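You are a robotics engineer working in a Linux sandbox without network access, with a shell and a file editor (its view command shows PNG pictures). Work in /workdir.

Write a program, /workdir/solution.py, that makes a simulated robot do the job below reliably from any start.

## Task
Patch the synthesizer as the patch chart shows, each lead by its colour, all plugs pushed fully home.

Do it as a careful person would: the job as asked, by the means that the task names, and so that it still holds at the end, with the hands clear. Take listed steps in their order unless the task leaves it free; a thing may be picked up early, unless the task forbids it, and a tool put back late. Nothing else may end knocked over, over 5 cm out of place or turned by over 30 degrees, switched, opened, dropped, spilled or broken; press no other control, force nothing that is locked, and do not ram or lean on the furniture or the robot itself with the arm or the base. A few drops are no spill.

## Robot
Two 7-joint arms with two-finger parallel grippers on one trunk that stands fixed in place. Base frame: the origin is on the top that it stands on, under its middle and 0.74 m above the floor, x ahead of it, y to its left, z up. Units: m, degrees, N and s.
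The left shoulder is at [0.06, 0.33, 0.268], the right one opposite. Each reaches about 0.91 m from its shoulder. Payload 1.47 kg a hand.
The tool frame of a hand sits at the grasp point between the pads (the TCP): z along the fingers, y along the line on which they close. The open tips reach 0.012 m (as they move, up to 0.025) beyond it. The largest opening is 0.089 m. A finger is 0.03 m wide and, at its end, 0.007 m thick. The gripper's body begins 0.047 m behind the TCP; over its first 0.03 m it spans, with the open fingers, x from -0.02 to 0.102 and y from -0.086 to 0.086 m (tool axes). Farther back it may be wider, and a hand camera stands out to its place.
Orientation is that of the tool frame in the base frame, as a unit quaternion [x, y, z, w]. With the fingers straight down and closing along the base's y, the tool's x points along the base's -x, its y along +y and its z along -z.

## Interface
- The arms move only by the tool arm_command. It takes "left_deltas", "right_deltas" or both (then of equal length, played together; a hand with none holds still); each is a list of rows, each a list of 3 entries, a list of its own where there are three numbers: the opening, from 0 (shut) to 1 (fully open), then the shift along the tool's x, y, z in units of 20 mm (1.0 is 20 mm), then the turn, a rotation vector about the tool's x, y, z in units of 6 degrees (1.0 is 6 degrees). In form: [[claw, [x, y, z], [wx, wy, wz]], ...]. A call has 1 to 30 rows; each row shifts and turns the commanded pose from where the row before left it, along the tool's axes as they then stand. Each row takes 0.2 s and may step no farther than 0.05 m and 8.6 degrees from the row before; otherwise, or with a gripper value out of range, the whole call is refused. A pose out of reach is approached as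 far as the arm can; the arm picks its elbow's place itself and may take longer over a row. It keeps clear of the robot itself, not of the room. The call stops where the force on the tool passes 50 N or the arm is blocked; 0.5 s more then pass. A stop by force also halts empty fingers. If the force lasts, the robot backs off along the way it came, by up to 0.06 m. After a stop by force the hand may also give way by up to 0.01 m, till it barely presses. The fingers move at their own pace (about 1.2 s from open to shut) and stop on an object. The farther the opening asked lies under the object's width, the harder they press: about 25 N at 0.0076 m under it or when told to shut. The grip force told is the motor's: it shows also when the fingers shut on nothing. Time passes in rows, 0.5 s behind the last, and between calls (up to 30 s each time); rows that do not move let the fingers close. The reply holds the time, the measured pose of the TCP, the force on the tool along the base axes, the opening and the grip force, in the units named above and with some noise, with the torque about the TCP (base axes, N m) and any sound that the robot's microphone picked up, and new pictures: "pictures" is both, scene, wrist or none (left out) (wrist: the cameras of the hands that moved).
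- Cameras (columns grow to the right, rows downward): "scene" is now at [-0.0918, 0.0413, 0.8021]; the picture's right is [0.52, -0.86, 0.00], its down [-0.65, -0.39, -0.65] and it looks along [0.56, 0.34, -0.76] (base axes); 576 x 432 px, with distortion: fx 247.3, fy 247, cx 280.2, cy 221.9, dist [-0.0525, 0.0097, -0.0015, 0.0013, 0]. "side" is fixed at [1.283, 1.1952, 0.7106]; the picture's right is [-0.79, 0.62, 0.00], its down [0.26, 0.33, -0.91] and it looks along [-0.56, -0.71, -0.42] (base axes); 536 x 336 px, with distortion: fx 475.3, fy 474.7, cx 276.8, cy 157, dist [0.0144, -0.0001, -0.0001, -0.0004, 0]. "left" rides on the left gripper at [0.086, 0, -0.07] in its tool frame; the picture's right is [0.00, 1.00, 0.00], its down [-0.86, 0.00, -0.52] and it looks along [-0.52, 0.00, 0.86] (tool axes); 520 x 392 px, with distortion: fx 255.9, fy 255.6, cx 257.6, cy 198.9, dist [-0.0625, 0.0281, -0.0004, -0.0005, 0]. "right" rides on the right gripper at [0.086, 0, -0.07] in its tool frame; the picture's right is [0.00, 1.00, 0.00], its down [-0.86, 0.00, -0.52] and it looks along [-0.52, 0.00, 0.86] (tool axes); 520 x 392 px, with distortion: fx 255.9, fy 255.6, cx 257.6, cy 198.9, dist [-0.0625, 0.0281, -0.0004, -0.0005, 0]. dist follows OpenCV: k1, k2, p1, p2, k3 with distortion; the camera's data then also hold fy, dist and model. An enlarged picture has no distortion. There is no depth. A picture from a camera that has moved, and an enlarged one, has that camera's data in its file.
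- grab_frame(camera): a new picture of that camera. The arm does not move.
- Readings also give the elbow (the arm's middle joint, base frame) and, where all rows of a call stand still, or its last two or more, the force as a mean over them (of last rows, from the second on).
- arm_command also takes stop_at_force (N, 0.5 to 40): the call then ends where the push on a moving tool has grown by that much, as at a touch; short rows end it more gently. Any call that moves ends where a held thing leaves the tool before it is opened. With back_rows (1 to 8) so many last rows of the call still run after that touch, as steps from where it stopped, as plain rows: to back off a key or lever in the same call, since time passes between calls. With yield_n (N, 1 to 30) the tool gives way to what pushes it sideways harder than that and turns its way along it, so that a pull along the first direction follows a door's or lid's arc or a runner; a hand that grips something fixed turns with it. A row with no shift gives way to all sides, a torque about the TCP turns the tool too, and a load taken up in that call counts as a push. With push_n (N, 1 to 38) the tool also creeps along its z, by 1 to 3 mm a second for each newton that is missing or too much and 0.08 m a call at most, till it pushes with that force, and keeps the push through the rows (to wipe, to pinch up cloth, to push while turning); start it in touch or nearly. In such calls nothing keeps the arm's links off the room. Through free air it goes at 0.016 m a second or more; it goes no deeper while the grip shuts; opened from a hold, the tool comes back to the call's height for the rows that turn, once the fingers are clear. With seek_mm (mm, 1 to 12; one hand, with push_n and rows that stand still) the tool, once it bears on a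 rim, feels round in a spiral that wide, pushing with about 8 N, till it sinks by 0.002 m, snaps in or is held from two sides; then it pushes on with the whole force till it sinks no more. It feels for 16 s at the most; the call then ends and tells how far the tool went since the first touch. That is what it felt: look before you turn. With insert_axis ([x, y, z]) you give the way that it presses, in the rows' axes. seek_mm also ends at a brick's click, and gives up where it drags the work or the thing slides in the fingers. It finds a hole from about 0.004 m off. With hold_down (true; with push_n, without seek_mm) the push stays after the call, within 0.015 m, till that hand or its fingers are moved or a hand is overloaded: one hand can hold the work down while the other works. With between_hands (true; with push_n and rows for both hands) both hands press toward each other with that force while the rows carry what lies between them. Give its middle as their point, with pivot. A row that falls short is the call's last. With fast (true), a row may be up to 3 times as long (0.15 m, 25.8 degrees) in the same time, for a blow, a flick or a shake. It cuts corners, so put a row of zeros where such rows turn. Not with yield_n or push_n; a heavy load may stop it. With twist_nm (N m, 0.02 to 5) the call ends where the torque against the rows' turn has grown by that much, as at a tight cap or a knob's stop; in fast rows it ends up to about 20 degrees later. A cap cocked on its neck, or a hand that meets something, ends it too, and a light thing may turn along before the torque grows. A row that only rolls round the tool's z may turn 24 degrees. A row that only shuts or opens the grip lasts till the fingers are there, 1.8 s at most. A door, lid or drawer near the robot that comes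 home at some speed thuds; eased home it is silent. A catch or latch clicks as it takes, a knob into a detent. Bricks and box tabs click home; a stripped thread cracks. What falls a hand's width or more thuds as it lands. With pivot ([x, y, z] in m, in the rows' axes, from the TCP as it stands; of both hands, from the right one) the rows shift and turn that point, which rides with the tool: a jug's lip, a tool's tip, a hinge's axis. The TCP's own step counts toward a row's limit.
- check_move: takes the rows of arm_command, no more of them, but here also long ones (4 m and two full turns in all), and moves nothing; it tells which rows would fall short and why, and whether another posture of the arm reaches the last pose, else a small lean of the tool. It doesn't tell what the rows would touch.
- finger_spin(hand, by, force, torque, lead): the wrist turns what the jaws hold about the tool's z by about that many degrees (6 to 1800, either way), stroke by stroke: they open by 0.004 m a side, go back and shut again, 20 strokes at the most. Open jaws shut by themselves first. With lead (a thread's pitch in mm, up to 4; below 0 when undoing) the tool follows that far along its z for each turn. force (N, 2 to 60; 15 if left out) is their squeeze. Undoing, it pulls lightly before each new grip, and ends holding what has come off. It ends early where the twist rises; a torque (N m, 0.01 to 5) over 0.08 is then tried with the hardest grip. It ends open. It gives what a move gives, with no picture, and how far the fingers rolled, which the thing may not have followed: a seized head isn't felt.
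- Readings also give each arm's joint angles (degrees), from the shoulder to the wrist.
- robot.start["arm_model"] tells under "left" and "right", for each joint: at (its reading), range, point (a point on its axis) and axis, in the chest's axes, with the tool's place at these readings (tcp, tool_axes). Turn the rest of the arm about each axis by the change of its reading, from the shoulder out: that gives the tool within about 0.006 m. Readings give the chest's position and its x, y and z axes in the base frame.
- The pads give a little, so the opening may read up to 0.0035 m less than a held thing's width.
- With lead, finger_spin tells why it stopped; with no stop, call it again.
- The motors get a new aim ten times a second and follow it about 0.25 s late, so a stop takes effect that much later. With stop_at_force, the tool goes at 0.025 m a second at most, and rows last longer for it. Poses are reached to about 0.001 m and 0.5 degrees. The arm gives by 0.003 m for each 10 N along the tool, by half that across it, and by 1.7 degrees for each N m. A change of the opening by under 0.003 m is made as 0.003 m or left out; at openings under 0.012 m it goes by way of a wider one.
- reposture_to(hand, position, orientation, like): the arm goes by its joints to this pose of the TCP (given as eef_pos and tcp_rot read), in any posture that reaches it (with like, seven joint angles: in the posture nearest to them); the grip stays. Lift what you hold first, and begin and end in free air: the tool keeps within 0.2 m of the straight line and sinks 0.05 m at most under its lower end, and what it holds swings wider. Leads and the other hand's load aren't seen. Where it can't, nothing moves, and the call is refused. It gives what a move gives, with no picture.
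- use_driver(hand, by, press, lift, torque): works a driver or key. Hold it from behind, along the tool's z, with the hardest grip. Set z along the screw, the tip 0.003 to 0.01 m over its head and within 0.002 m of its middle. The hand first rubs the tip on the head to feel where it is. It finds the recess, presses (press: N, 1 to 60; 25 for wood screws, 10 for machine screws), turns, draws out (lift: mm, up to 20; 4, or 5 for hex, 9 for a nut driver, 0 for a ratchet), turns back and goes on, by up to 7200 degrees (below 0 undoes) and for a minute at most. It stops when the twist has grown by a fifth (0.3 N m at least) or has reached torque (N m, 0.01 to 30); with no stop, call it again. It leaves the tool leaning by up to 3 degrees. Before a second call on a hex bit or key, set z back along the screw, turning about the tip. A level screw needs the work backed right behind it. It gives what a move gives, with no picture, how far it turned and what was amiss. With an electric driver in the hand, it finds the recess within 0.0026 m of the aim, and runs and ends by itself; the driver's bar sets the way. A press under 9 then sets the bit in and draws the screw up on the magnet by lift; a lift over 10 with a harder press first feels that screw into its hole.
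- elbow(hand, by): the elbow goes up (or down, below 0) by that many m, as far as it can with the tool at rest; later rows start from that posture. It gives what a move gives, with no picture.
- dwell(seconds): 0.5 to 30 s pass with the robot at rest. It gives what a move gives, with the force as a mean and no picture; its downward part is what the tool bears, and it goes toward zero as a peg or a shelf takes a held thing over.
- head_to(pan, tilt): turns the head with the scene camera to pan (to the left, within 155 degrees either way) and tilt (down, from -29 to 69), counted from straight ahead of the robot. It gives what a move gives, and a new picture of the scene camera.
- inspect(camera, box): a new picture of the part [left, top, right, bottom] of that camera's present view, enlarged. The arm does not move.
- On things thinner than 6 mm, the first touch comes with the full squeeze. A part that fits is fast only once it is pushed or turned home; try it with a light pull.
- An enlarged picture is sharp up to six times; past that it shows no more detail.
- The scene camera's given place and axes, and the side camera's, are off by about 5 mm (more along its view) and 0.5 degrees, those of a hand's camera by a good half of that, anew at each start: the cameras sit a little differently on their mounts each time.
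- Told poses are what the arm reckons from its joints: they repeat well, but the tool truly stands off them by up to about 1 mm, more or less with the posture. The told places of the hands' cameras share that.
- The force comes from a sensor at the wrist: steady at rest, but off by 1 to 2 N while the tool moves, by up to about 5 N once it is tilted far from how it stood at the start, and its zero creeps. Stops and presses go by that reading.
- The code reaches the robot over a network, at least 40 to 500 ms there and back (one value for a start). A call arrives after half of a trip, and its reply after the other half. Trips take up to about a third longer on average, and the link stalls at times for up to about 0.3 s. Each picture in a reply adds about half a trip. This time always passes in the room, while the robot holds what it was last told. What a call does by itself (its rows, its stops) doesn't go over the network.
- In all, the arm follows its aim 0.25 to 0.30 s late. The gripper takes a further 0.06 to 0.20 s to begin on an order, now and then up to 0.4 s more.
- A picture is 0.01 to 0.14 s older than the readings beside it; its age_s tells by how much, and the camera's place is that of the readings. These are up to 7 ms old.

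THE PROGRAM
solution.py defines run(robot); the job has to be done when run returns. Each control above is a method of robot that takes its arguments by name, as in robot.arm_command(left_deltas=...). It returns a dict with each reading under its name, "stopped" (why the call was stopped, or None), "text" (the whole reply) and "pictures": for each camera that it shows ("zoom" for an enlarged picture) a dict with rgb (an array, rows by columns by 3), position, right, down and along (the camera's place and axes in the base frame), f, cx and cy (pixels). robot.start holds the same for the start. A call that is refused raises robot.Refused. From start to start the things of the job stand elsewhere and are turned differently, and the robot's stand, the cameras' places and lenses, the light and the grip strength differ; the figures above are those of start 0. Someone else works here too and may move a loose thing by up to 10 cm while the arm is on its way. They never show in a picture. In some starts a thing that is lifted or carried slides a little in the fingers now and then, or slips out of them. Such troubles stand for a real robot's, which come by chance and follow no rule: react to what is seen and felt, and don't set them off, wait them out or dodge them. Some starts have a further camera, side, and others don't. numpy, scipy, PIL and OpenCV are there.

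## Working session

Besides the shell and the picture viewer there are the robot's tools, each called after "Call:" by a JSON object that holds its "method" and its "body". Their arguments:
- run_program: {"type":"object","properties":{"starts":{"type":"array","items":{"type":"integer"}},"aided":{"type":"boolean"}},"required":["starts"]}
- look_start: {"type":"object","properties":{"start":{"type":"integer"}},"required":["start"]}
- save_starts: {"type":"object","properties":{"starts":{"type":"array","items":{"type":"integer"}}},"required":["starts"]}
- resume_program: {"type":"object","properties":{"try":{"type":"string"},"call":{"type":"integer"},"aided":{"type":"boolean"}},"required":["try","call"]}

Start 0 reads:
time: 0.0
left_eef_pos: [0.3475, 0.3062, 0.3537]
left_tcp_rot: [0.0, 1.0, 0.0, 0.0]
left_contact_force: [0.1, 0.1, 0.1]
left_wrist_torque: [-0.01, 0.02, 0.0]
left_grip_width: 0.0888
left_finger_force: 0.0
left_joint angles: [84.9, -63.3, -39.8, 124.7, -36.9, 107.9, -128.7]
left_elbow: [0.072, 0.5759, 0.4363]
right_eef_pos: [0.5204, -0.4978, 0.1797]
right_tcp_rot: [-0.003, 1.0, -0.002, -0.001]
right_contact_force: [0.0, -0.2, 0.2]
right_wrist_torque: [0.02, 0.01, 0.0]
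right_grip_width: 0.0888
right_finger_force: 0.1
right_joint angles: [2.7, 7.3, -23.5, 117.2, 3.2, 56.2, 157.4]
right_elbow: [0.146, -0.3471, 0.5531]
chest position: [-0.0001, -0.0001, 0.2681]
chest axes: [[1.0, 0.0, 0.0], [0.0, 1.0, 0.0], [0.0, 0.0, 1.0]]
head pan, tilt: [31.2, 49.5]
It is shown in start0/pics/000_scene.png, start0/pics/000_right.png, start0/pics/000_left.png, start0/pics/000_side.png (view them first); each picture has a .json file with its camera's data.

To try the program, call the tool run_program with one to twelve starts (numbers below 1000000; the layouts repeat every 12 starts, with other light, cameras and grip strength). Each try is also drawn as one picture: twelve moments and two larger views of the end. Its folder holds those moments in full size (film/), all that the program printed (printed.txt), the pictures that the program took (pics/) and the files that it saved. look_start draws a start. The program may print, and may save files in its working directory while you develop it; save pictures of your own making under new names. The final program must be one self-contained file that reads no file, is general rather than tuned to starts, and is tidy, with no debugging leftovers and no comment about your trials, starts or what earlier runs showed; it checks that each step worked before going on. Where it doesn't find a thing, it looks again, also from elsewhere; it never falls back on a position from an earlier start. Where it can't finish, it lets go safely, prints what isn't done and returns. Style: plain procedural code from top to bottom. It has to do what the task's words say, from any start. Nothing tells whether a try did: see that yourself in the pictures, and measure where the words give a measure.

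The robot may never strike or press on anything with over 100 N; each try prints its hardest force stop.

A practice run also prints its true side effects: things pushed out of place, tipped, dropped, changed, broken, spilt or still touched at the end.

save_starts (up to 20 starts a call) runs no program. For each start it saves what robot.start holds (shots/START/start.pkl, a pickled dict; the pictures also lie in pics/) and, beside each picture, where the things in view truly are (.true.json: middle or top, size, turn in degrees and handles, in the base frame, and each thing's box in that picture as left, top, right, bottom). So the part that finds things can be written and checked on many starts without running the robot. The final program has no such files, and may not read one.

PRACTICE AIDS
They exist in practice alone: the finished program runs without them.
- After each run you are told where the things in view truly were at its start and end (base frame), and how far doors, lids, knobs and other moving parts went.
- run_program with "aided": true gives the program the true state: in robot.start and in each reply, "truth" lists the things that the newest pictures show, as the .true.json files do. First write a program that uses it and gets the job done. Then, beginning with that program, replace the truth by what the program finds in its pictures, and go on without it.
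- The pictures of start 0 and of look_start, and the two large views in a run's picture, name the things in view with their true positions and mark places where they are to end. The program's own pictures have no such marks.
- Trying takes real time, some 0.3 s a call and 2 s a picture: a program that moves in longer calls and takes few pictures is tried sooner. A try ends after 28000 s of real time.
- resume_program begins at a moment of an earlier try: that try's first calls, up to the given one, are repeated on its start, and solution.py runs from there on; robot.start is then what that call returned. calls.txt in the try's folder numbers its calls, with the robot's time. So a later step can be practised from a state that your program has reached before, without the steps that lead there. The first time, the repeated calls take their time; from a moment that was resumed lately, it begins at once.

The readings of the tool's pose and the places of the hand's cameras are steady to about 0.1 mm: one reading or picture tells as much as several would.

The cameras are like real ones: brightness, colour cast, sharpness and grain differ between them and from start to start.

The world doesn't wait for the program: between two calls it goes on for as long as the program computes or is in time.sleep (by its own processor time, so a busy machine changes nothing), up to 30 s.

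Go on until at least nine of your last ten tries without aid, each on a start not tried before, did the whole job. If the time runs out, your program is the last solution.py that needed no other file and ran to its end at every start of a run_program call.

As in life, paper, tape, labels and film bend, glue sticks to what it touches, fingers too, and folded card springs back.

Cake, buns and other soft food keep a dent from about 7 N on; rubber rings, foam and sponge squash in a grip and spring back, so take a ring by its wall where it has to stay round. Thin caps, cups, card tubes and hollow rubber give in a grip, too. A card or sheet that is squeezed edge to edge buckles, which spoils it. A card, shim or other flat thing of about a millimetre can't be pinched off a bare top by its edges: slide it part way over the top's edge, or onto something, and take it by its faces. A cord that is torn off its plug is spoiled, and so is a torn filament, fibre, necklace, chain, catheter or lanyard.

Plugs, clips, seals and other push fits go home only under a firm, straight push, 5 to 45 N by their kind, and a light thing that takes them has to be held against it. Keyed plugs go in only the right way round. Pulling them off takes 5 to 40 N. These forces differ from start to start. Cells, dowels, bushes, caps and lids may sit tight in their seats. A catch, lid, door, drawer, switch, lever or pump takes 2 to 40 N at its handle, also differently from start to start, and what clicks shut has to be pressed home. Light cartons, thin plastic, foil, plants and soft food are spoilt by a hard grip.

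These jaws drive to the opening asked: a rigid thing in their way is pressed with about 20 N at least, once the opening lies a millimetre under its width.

```bash
cd /workdir; ls -laR . | head -50; for f in start0/pics/*.json; do echo $f; cat $f; echo; done; nproc; free -g; python3 -V
```

```text
.:
total 16
drwxr-xr-x  4 agent agent 4096 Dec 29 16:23 .
drwxr-xr-x 22 root  root  4096 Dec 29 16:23 ..
drwxr-xr-x  2 agent agent 4096 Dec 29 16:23 pics
drwxr-xr-x  3 agent agent 4096 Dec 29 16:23 start0

./pics:
total 8
drwxr-xr-x 2 agent agent 4096 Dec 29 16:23 .
drwxr-xr-x 4 agent agent 4096 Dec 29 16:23 ..

./start0:
total 12
drwxr-xr-x 3 agent agent 4096 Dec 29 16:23 .
drwxr-xr-x 4 agent agent 4096 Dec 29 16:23 ..
drwxr-xr-x 2 agent agent 4096 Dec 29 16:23 pics

./start0/pics:
total 1312
drwxr-xr-x 2 agent agent   4096 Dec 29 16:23 .
drwxr-xr-x 3 agent agent   4096 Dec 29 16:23 ..
-rw-r--r-- 1 agent agent    272 Jan  1  1970 000_left.json
-rw-r--r-- 1 agent agent 314766 Jan  1  1970 000_left.png
-rw-r--r-- 1 agent agent    278 Jan  1  1970 000_right.json
-rw-r--r-- 1 agent agent 275103 Jan  1  1970 000_right.png
-rw-r--r-- 1 agent agent    278 Jan  1  1970 000_scene.json
-rw-r--r-- 1 agent agent 419364 Jan  1  1970 000_scene.png
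-rw-r--r-- 1 agent agent    277 Jan  1  1970 000_side.json
-rw-r--r-- 1 agent agent 299060 Jan  1  1970 000_side.png
start0/pics/000_left.json
{"position": [0.262, 0.3067, 0.4234], "right": [0.0004, 1.0, 0.0002], "down": [0.8551, -0.0004, 0.5185], "along": [0.5185, -0.0, -0.8551], "f": 255.9, "cx": 257.6, "cy": 198.9, "fy": 255.6, "dist": [-0.0625, 0.0281, -0.0004, -0.0005, 0], "model": "radial", "age_s": 0.029}
start0/pics/000_right.json
{"position": [0.4345, -0.4984, 0.2493], "right": [-0.0037, 1.0, -0.0032], "down": [0.8557, 0.0049, 0.5175], "along": [0.5175, -0.0009, -0.8557], "f": 255.9, "cx": 257.6, "cy": 198.9, "fy": 255.6, "dist": [-0.0625, 0.0281, -0.0004, -0.0005, 0], "model": "radial", "age_s": 0.023}
start0/pics/000_scene.json
{"position": [-0.0918, 0.0413, 0.8021], "right": [0.5178, -0.8555, 0.0], "down": [-0.6502, -0.3936, -0.6499], "along": [0.5559, 0.3365, -0.7601], "f": 247.3, "cx": 280.2, "cy": 221.9, "fy": 247.0, "dist": [-0.0525, 0.0097, -0.0015, 0.0013, 0], "model": "radial", "age_s": 0.034}
start0/pics/000_side.json
{"position": [1.283, 1.1952, 0.7106], "right": [-0.7858, 0.6184, 0.0], "down": [0.2575, 0.3272, -0.9092], "along": [-0.5623, -0.7145, -0.4164], "f": 475.3, "cx": 276.8, "cy": 157.0, "fy": 474.7, "dist": [0.0144, -0.0001, -0.0001, -0.0004, 0], "model": "radial", "age_s": 0.104}
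2
               total        used        free      shared  buff/cache   available
Mem:               3           0           3           0           0           3
Swap:              0           0           0
Python 3.13.15
```

View /workdir/start0/pics/000_scene.png

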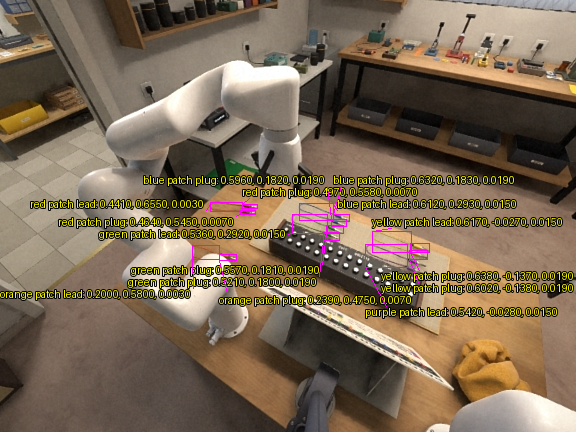

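View /workdir/start0/pics/000_right.png

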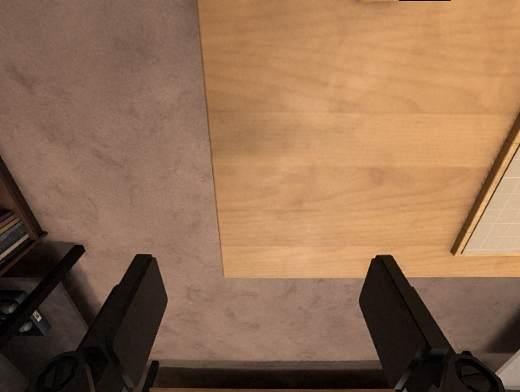

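View /workdir/start0/pics/000_left.png

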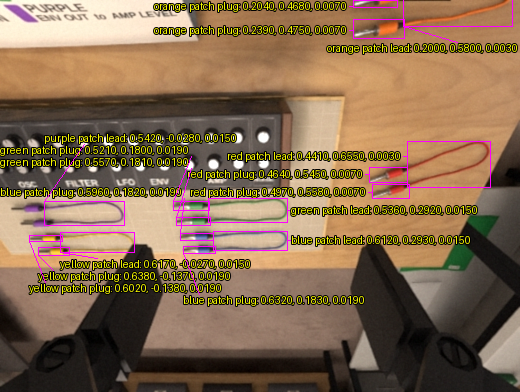

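View /workdir/start0/pics/000_side.png

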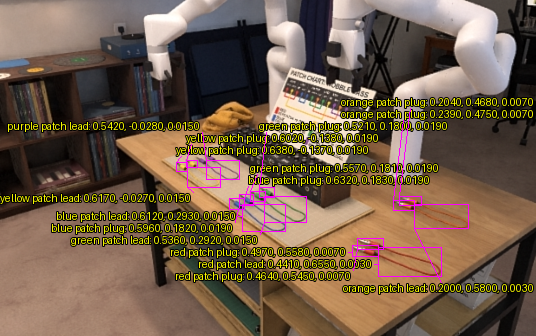

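Call:
{"method": "save_starts", "body": {"starts": [0,1,2,3,4,5,6,7,8,9,10,11]}}

```text
shots/0: start.pkl, pics/000_scene.true.json, pics/000_right.true.json, pics/000_left.true.json, pics/000_side.true.json
shots/1: start.pkl, pics/000_scene.true.json, pics/000_right.true.json, pics/000_left.true.json, pics/000_side.true.json
shots/2: start.pkl, pics/000_scene.true.json, pics/000_right.true.json, pics/000_left.true.json, pics/000_side.true.json
shots/3: start.pkl, pics/000_scene.true.json, pics/000_right.true.json, pics/000_left.true.json, pics/000_side.true.json
shots/4: start.pkl, pics/000_scene.true.json, pics/000_right.true.json, pics/000_left.true.json, pics/000_side.true.json
shots/5: start.pkl, pics/000_scene.true.json, pics/000_right.true.json, pics/000_left.true.json, pics/000_side.true.json
shots/6: start.pkl, pics/000_scene.true.json, pics/000_right.true.json, pics/000_left.true.json, pics/000_side.true.json
shots/7: start.pkl, pics/000_scene.true.json, pics/000_right.true.json, pics/000_left.true.json, pics/000_side.true.json
shots/8: start.pkl, pics/000_scene.true.json, pics/000_right.true.json, pics/000_left.true.json, pics/000_side.true.json
shots/9: start.pkl, pics/000_scene.true.json, pics/000_right.true.json, pics/000_left.true.json, pics/000_side.true.json
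shots/10: start.pkl, pics/000_scene.true.json, pics/000_right.true.json, pics/000_left.true.json, pics/000_side.true.json
shots/11: start.pkl, pics/000_scene.true.json, pics/000_right.true.json, pics/000_left.true.json, pics/000_side.true.json
```

```bash
cd /workdir; ls -R shots/0; cat shots/0/pics/000_scene.true.json; echo; python3 -c "
import pickle
s=pickle.load(open('shots/0/start.pkl','rb'))
for k,v in s.items():
    if k=='pictures':
        for c,p in v.items(): print(c,{kk:(vv if kk!='rgb' else vv.shape) for kk,vv in p.items()})
    else: print(k,repr(v))
"; pip list 2>/dev/null; fc-list | head -30
```

```text
shots/0:
pics
start.pkl

shots/0/pics:
000_left.json
000_left.png
000_left.true.json
000_right.json
000_right.png
000_right.true.json
000_scene.json
000_scene.png
000_scene.true.json
000_side.json
000_side.png
000_side.true.json
{"time_s": 0.0, "things": [{"name": "red patch lead", "centre": [0.441, 0.655, 0.003], "corners": [[0.403, 0.703, 0.002], [0.452, 0.575, 0.007], [0.486, 0.588, 0.007], [0.433, 0.719, 0.002]], "top_z": 0.007, "box": [210, 202, 242, 211]}, {"name": "red patch plug", "centre": [0.497, 0.558, 0.007], "size": [0.014, 0.014, 0.068], "yaw": -8.0, "tilt": 90, "foot_top_z": [0.0, 0.014], "box": [242, 204, 257, 208]}, {"name": "red patch plug", "centre": [0.464, 0.545, 0.007], "size": [0.014, 0.014, 0.068], "yaw": -150.0, "tilt": 90, "foot_top_z": [0.0, 0.014], "box": [240, 210, 255, 214]}, {"name": "yellow patch lead", "centre": [0.617, -0.027, 0.015], "corners": [[0.6, 0.035, 0.014], [0.602, -0.106, 0.019], [0.637, -0.105, 0.019], [0.632, 0.035, 0.014]], "top_z": 0.019, "box": [372, 231, 411, 252]}, {"name": "yellow patch plug", "centre": [0.638, -0.137, 0.019], "size": [0.014, 0.014, 0.068], "yaw": -7.0, "tilt": 90, "foot_top_z": [0.012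, 0.026], "box": [410, 243, 429, 252]}, {"name": "yellow patch plug", "centre": [0.602, -0.138, 0.019], "size": [0.014, 0.014, 0.068], "yaw": -167.0, "tilt": 90, "foot_top_z": [0.012, 0.026], "box": [409, 250, 427, 259]}, {"name": "blue patch lead", "centre": [0.612, 0.293, 0.015], "corners": [[0.591, 0.358, 0.014], [0.595, 0.214, 0.019], [0.631, 0.215, 0.019], [0.624, 0.359, 0.014]], "top_z": 0.019, "box": [299, 203, 333, 220]}, {"name": "blue patch plug", "centre": [0.632, 0.183, 0.019], "size": [0.014, 0.014, 0.068], "yaw": -14.0, "tilt": 90, "foot_top_z": [0.012, 0.026], "box": [333, 214, 349, 221]}, {"name": "blue patch plug", "centre": [0.596, 0.182, 0.019], "size": [0.014, 0.014, 0.068], "yaw": -145.0, "tilt": 90, "foot_top_z": [0.012, 0.026], "box": [331, 219, 346, 226]}, {"name": "green patch lead", "centre": [0.536, 0.292, 0.015], "corners": [[0.514, 0.351, 0.014], [0.52, 0.212, 0.019], [0.556, 0.213, 0.019], [0.549, 0.358, 0.014]], "top_z": 0.019, "box": [292, 214, 327, 233]}, {"name": "green patch plug", "centre": [0.557, 0.181, 0.019], "size": [0.014, 0.014, 0.068], "yaw": -13.0, "tilt": 90, "foot_top_z": [0.012, 0.026], "box": [326, 225, 343, 233]}, {"name": "green patch plug", "centre": [0.521, 0.18, 0.019], "size": [0.014, 0.014, 0.068], "yaw": -160.0, "tilt": 90, "foot_top_z": [0.012, 0.026], "box": [323, 232, 339, 240]}, {"name": "orange patch lead", "centre": [0.2, 0.58, 0.003], "corners": [[0.173, 0.638, 0.002], [0.198, 0.499, 0.007], [0.233, 0.506, 0.007], [0.205, 0.644, 0.002]], "top_z": 0.007, "box": [192, 245, 219, 259]}, {"name": "orange patch plug", "centre": [0.239, 0.475, 0.007], "size": [0.014, 0.014, 0.068], "yaw": 2.0, "tilt": 90, "foot_top_z": [0.0, 0.014], "box": [219, 254, 236, 260]}, {"name": "orange patch plug", "centre": [0.204, 0.468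, 0.007], "size": [0.014, 0.014, 0.068], "yaw": -157.0, "tilt": 90, "foot_top_z": [0.0, 0.014]}, {"name": "purple patch lead", "centre": [0.542, -0.028, 0.015], "corners": [[0.525, 0.034, 0.014], [0.527, -0.108, 0.019], [0.562, -0.107, 0.019], [0.557, 0.034, 0.014]], "top_z": 0.019, "box": [365, 244, 407, 267]}]}
stopped None
text 'time: 0.0\nleft_eef_pos: [0.3475, 0.3062, 0.3537]\nleft_tcp_rot: [0.0, 1.0, 0.0, 0.0]\nleft_contact_force: [0.1, 0.1, 0.1]\nleft_wrist_torque: [-0.01, 0.02, 0.0]\nleft_grip_width: 0.0888\nleft_finger_force: 0.0\nleft_joint angles: [84.9, -63.3, -39.8, 124.7, -36.9, 107.9, -128.7]\nleft_elbow: [0.072, 0.5759, 0.4363]\nright_eef_pos: [0.5204, -0.4978, 0.1797]\nright_tcp_rot: [-0.003, 1.0, -0.002, -0.001]\nright_contact_force: [0.0, -0.2, 0.2]\nright_wrist_torque: [0.02, 0.01, 0.0]\nright_grip_width: 0.0888\nright_finger_force: 0.1\nright_joint angles: [2.7, 7.3, -23.5, 117.2, 3.2, 56.2, 157.4]\nright_elbow: [0.146, -0.3471, 0.5531]\nchest position: [-0.0001, -0.0001, 0.2681]\nchest axes: [[1.0, 0.0, 0.0], [0.0, 1.0, 0.0], [0.0, 0.0, 1.0]]\nhead pan, tilt: [31.2, 49.5]'
time 0.0
left_eef_pos [0.3475, 0.3062, 0.3537]
left_tcp_rot [0.0, 1.0, 0.0, 0.0]
left_contact_force [0.1, 0.1, 0.1]
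left_wrist_torque [-0.01, 0.02, 0.0]
left_grip_width 0.0888
left_finger_force 0.0
left_joint angles [84.9, -63.3, -39.8, 124.7, -36.9, 107.9, -128.7]
left_elbow [0.072, 0.5759, 0.4363]
right_eef_pos [0.5204, -0.4978, 0.1797]
right_tcp_rot [-0.003, 1.0, -0.002, -0.001]
right_contact_force [0.0, -0.2, 0.2]
right_wrist_torque [0.02, 0.01, 0.0]
right_grip_width 0.0888
right_finger_force 0.1
right_joint angles [2.7, 7.3, -23.5, 117.2, 3.2, 56.2, 157.4]
right_elbow [0.146, -0.3471, 0.5531]
chest position [-0.0001, -0.0001, 0.2681]
chest axes [[1.0, 0.0, 0.0], [0.0, 1.0, 0.0], [0.0, 0.0, 1.0]]
head pan, tilt [31.2, 49.5]
scene {'position': array([-0.0918,  0.0413,  0.8021]), 'right': array([ 0.5178, -0.8555,  0.    ]), 'down': array([-0.6502, -0.3936, -0.6499]), 'along': array([ 0.5559,  0.3365, -0.7601]), 'f': 247.3, 'cx': 280.2, 'cy': 221.9, 'fy': 247.0, 'dist': array([-0.0525,  0.0097, -0.0015,  0.0013,  0.    ]), 'model': 'radial', 'age_s': 0.034, 'rgb': (432, 576, 3)}
right {'position': array([ 0.4345, -0.4984,  0.2493]), 'right': array([-0.0037,  1.    , -0.0032]), 'down': array([0.8557, 0.0049, 0.5175]), 'along': array([ 0.5175, -0.0009, -0.8557]), 'f': 255.9, 'cx': 257.6, 'cy': 198.9, 'fy': 255.6, 'dist': array([-0.0625,  0.0281, -0.0004, -0.0005,  0.    ]), 'model': 'radial', 'age_s': 0.023, 'rgb': (392, 520, 3)}
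left {'position': array([0.262 , 0.3067, 0.4234]), 'right': array([4.e-04, 1.e+00, 2.e-04]), 'down': array([ 8.551e-01, -4.000e-04,  5.185e-01]), 'along': array([ 0.5185, -0.    , -0.8551]), 'f': 255.9, 'cx': 257.6, 'cy': 198.9, 'fy': 255.6, 'dist': array([-0.0625,  0.0281, -0.0004, -0.0005,  0.    ]), 'model': 'radial', 'age_s': 0.029, 'rgb': (392, 520, 3)}
side {'position': array([1.283 , 1.1952, 0.7106]), 'right': array([-0.7858,  0.6184,  0.    ]), 'down': array([ 0.2575,  0.3272, -0.9092]), 'along': array([-0.5623, -0.7145, -0.4164]), 'f': 475.3, 'cx': 276.8, 'cy': 157.0, 'fy': 474.7, 'dist': array([ 0.0144, -0.0001, -0.0001, -0.0004,  0.    ]), 'model': 'radial', 'age_s': 0.104, 'rgb': (336, 536, 3)}
arm_model {'left': {'at': [84.85, -63.28, -39.79, 124.67, -36.92, 107.94, -128.7], 'range': [[-175.0, 175.0], [-116.0, 118.0], [-175.0, 175.0], [-3.0, 181.0], [-175.0, 175.0], [-95.0, 178.0], [-175.0, 175.0]], 'point': [[0.06, 0.33, 0.0], [0.06, 0.33, 0.0], [0.0365, 0.5907, 0.1318], [0.0716, 0.5756, 0.1678], [0.2998, 0.3656, 0.3324], [0.2998, 0.3656, 0.3324], [0.3474, 0.3062, 0.2355]], 'axis': [[0.0, 0.0, -1.0], [0.996, 0.0897, 0.0], [0.0801, -0.8896, -0.4496], [0.7395, 0.3555, -0.5716], [-0.5953, 0.7419, -0.3087], [0.78, 0.6257, -0.0003], [-0.0003, 0.0008, 1.0]], 'slides': [False, False, False, False, False, False, False], 'tcp': [0.3475, 0.3061, 0.0857], 'tool_axes': [[-1.0, -0.0007, -0.0003], [-0.0007, 1.0, -0.0008], [0.0003, -0.0008, -1.0]]}, 'right': {'at': [2.73, 7.29, -23.47, 117.16, 3.23, 56.16, 157.38], 'range': [[-175.0, 175.0], [-116.0, 118.0], [-175.0, 175.0], [-3.0, 181.0], [-175.0, 175.0], [-95.0, 178.0], [-175.0, 175.0]], 'point': [[0.06, -0.33, 0.0], [0.06, -0.33, 0.0], [0.0972, -0.3282, 0.2907], [0.1459, -0.3468, 0.2846], [0.4503, -0.4679, 0.1583], [0.4503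, -0.4679, 0.1583], [0.5205, -0.4972, 0.0613]], 'axis': [[0.0, 0.0, 1.0], [-0.0477, 0.9989, 0.0], [0.1268, 0.0061, 0.9919], [0.3509, 0.9351, -0.0506], [0.7676, -0.3181, -0.5564], [0.3805, 0.9248, -0.0038], [-0.0009, -0.0037, -1.0]], 'slides': [False, False, False, False, False, False, False], 'tcp': [0.5204, -0.4977, -0.0885], 'tool_axes': [[-1.0, -0.0045, 0.0009], [-0.0045, 1.0, -0.0037], [-0.0009, -0.0037, -1.0]]}}bash: fc-list: command not found
```

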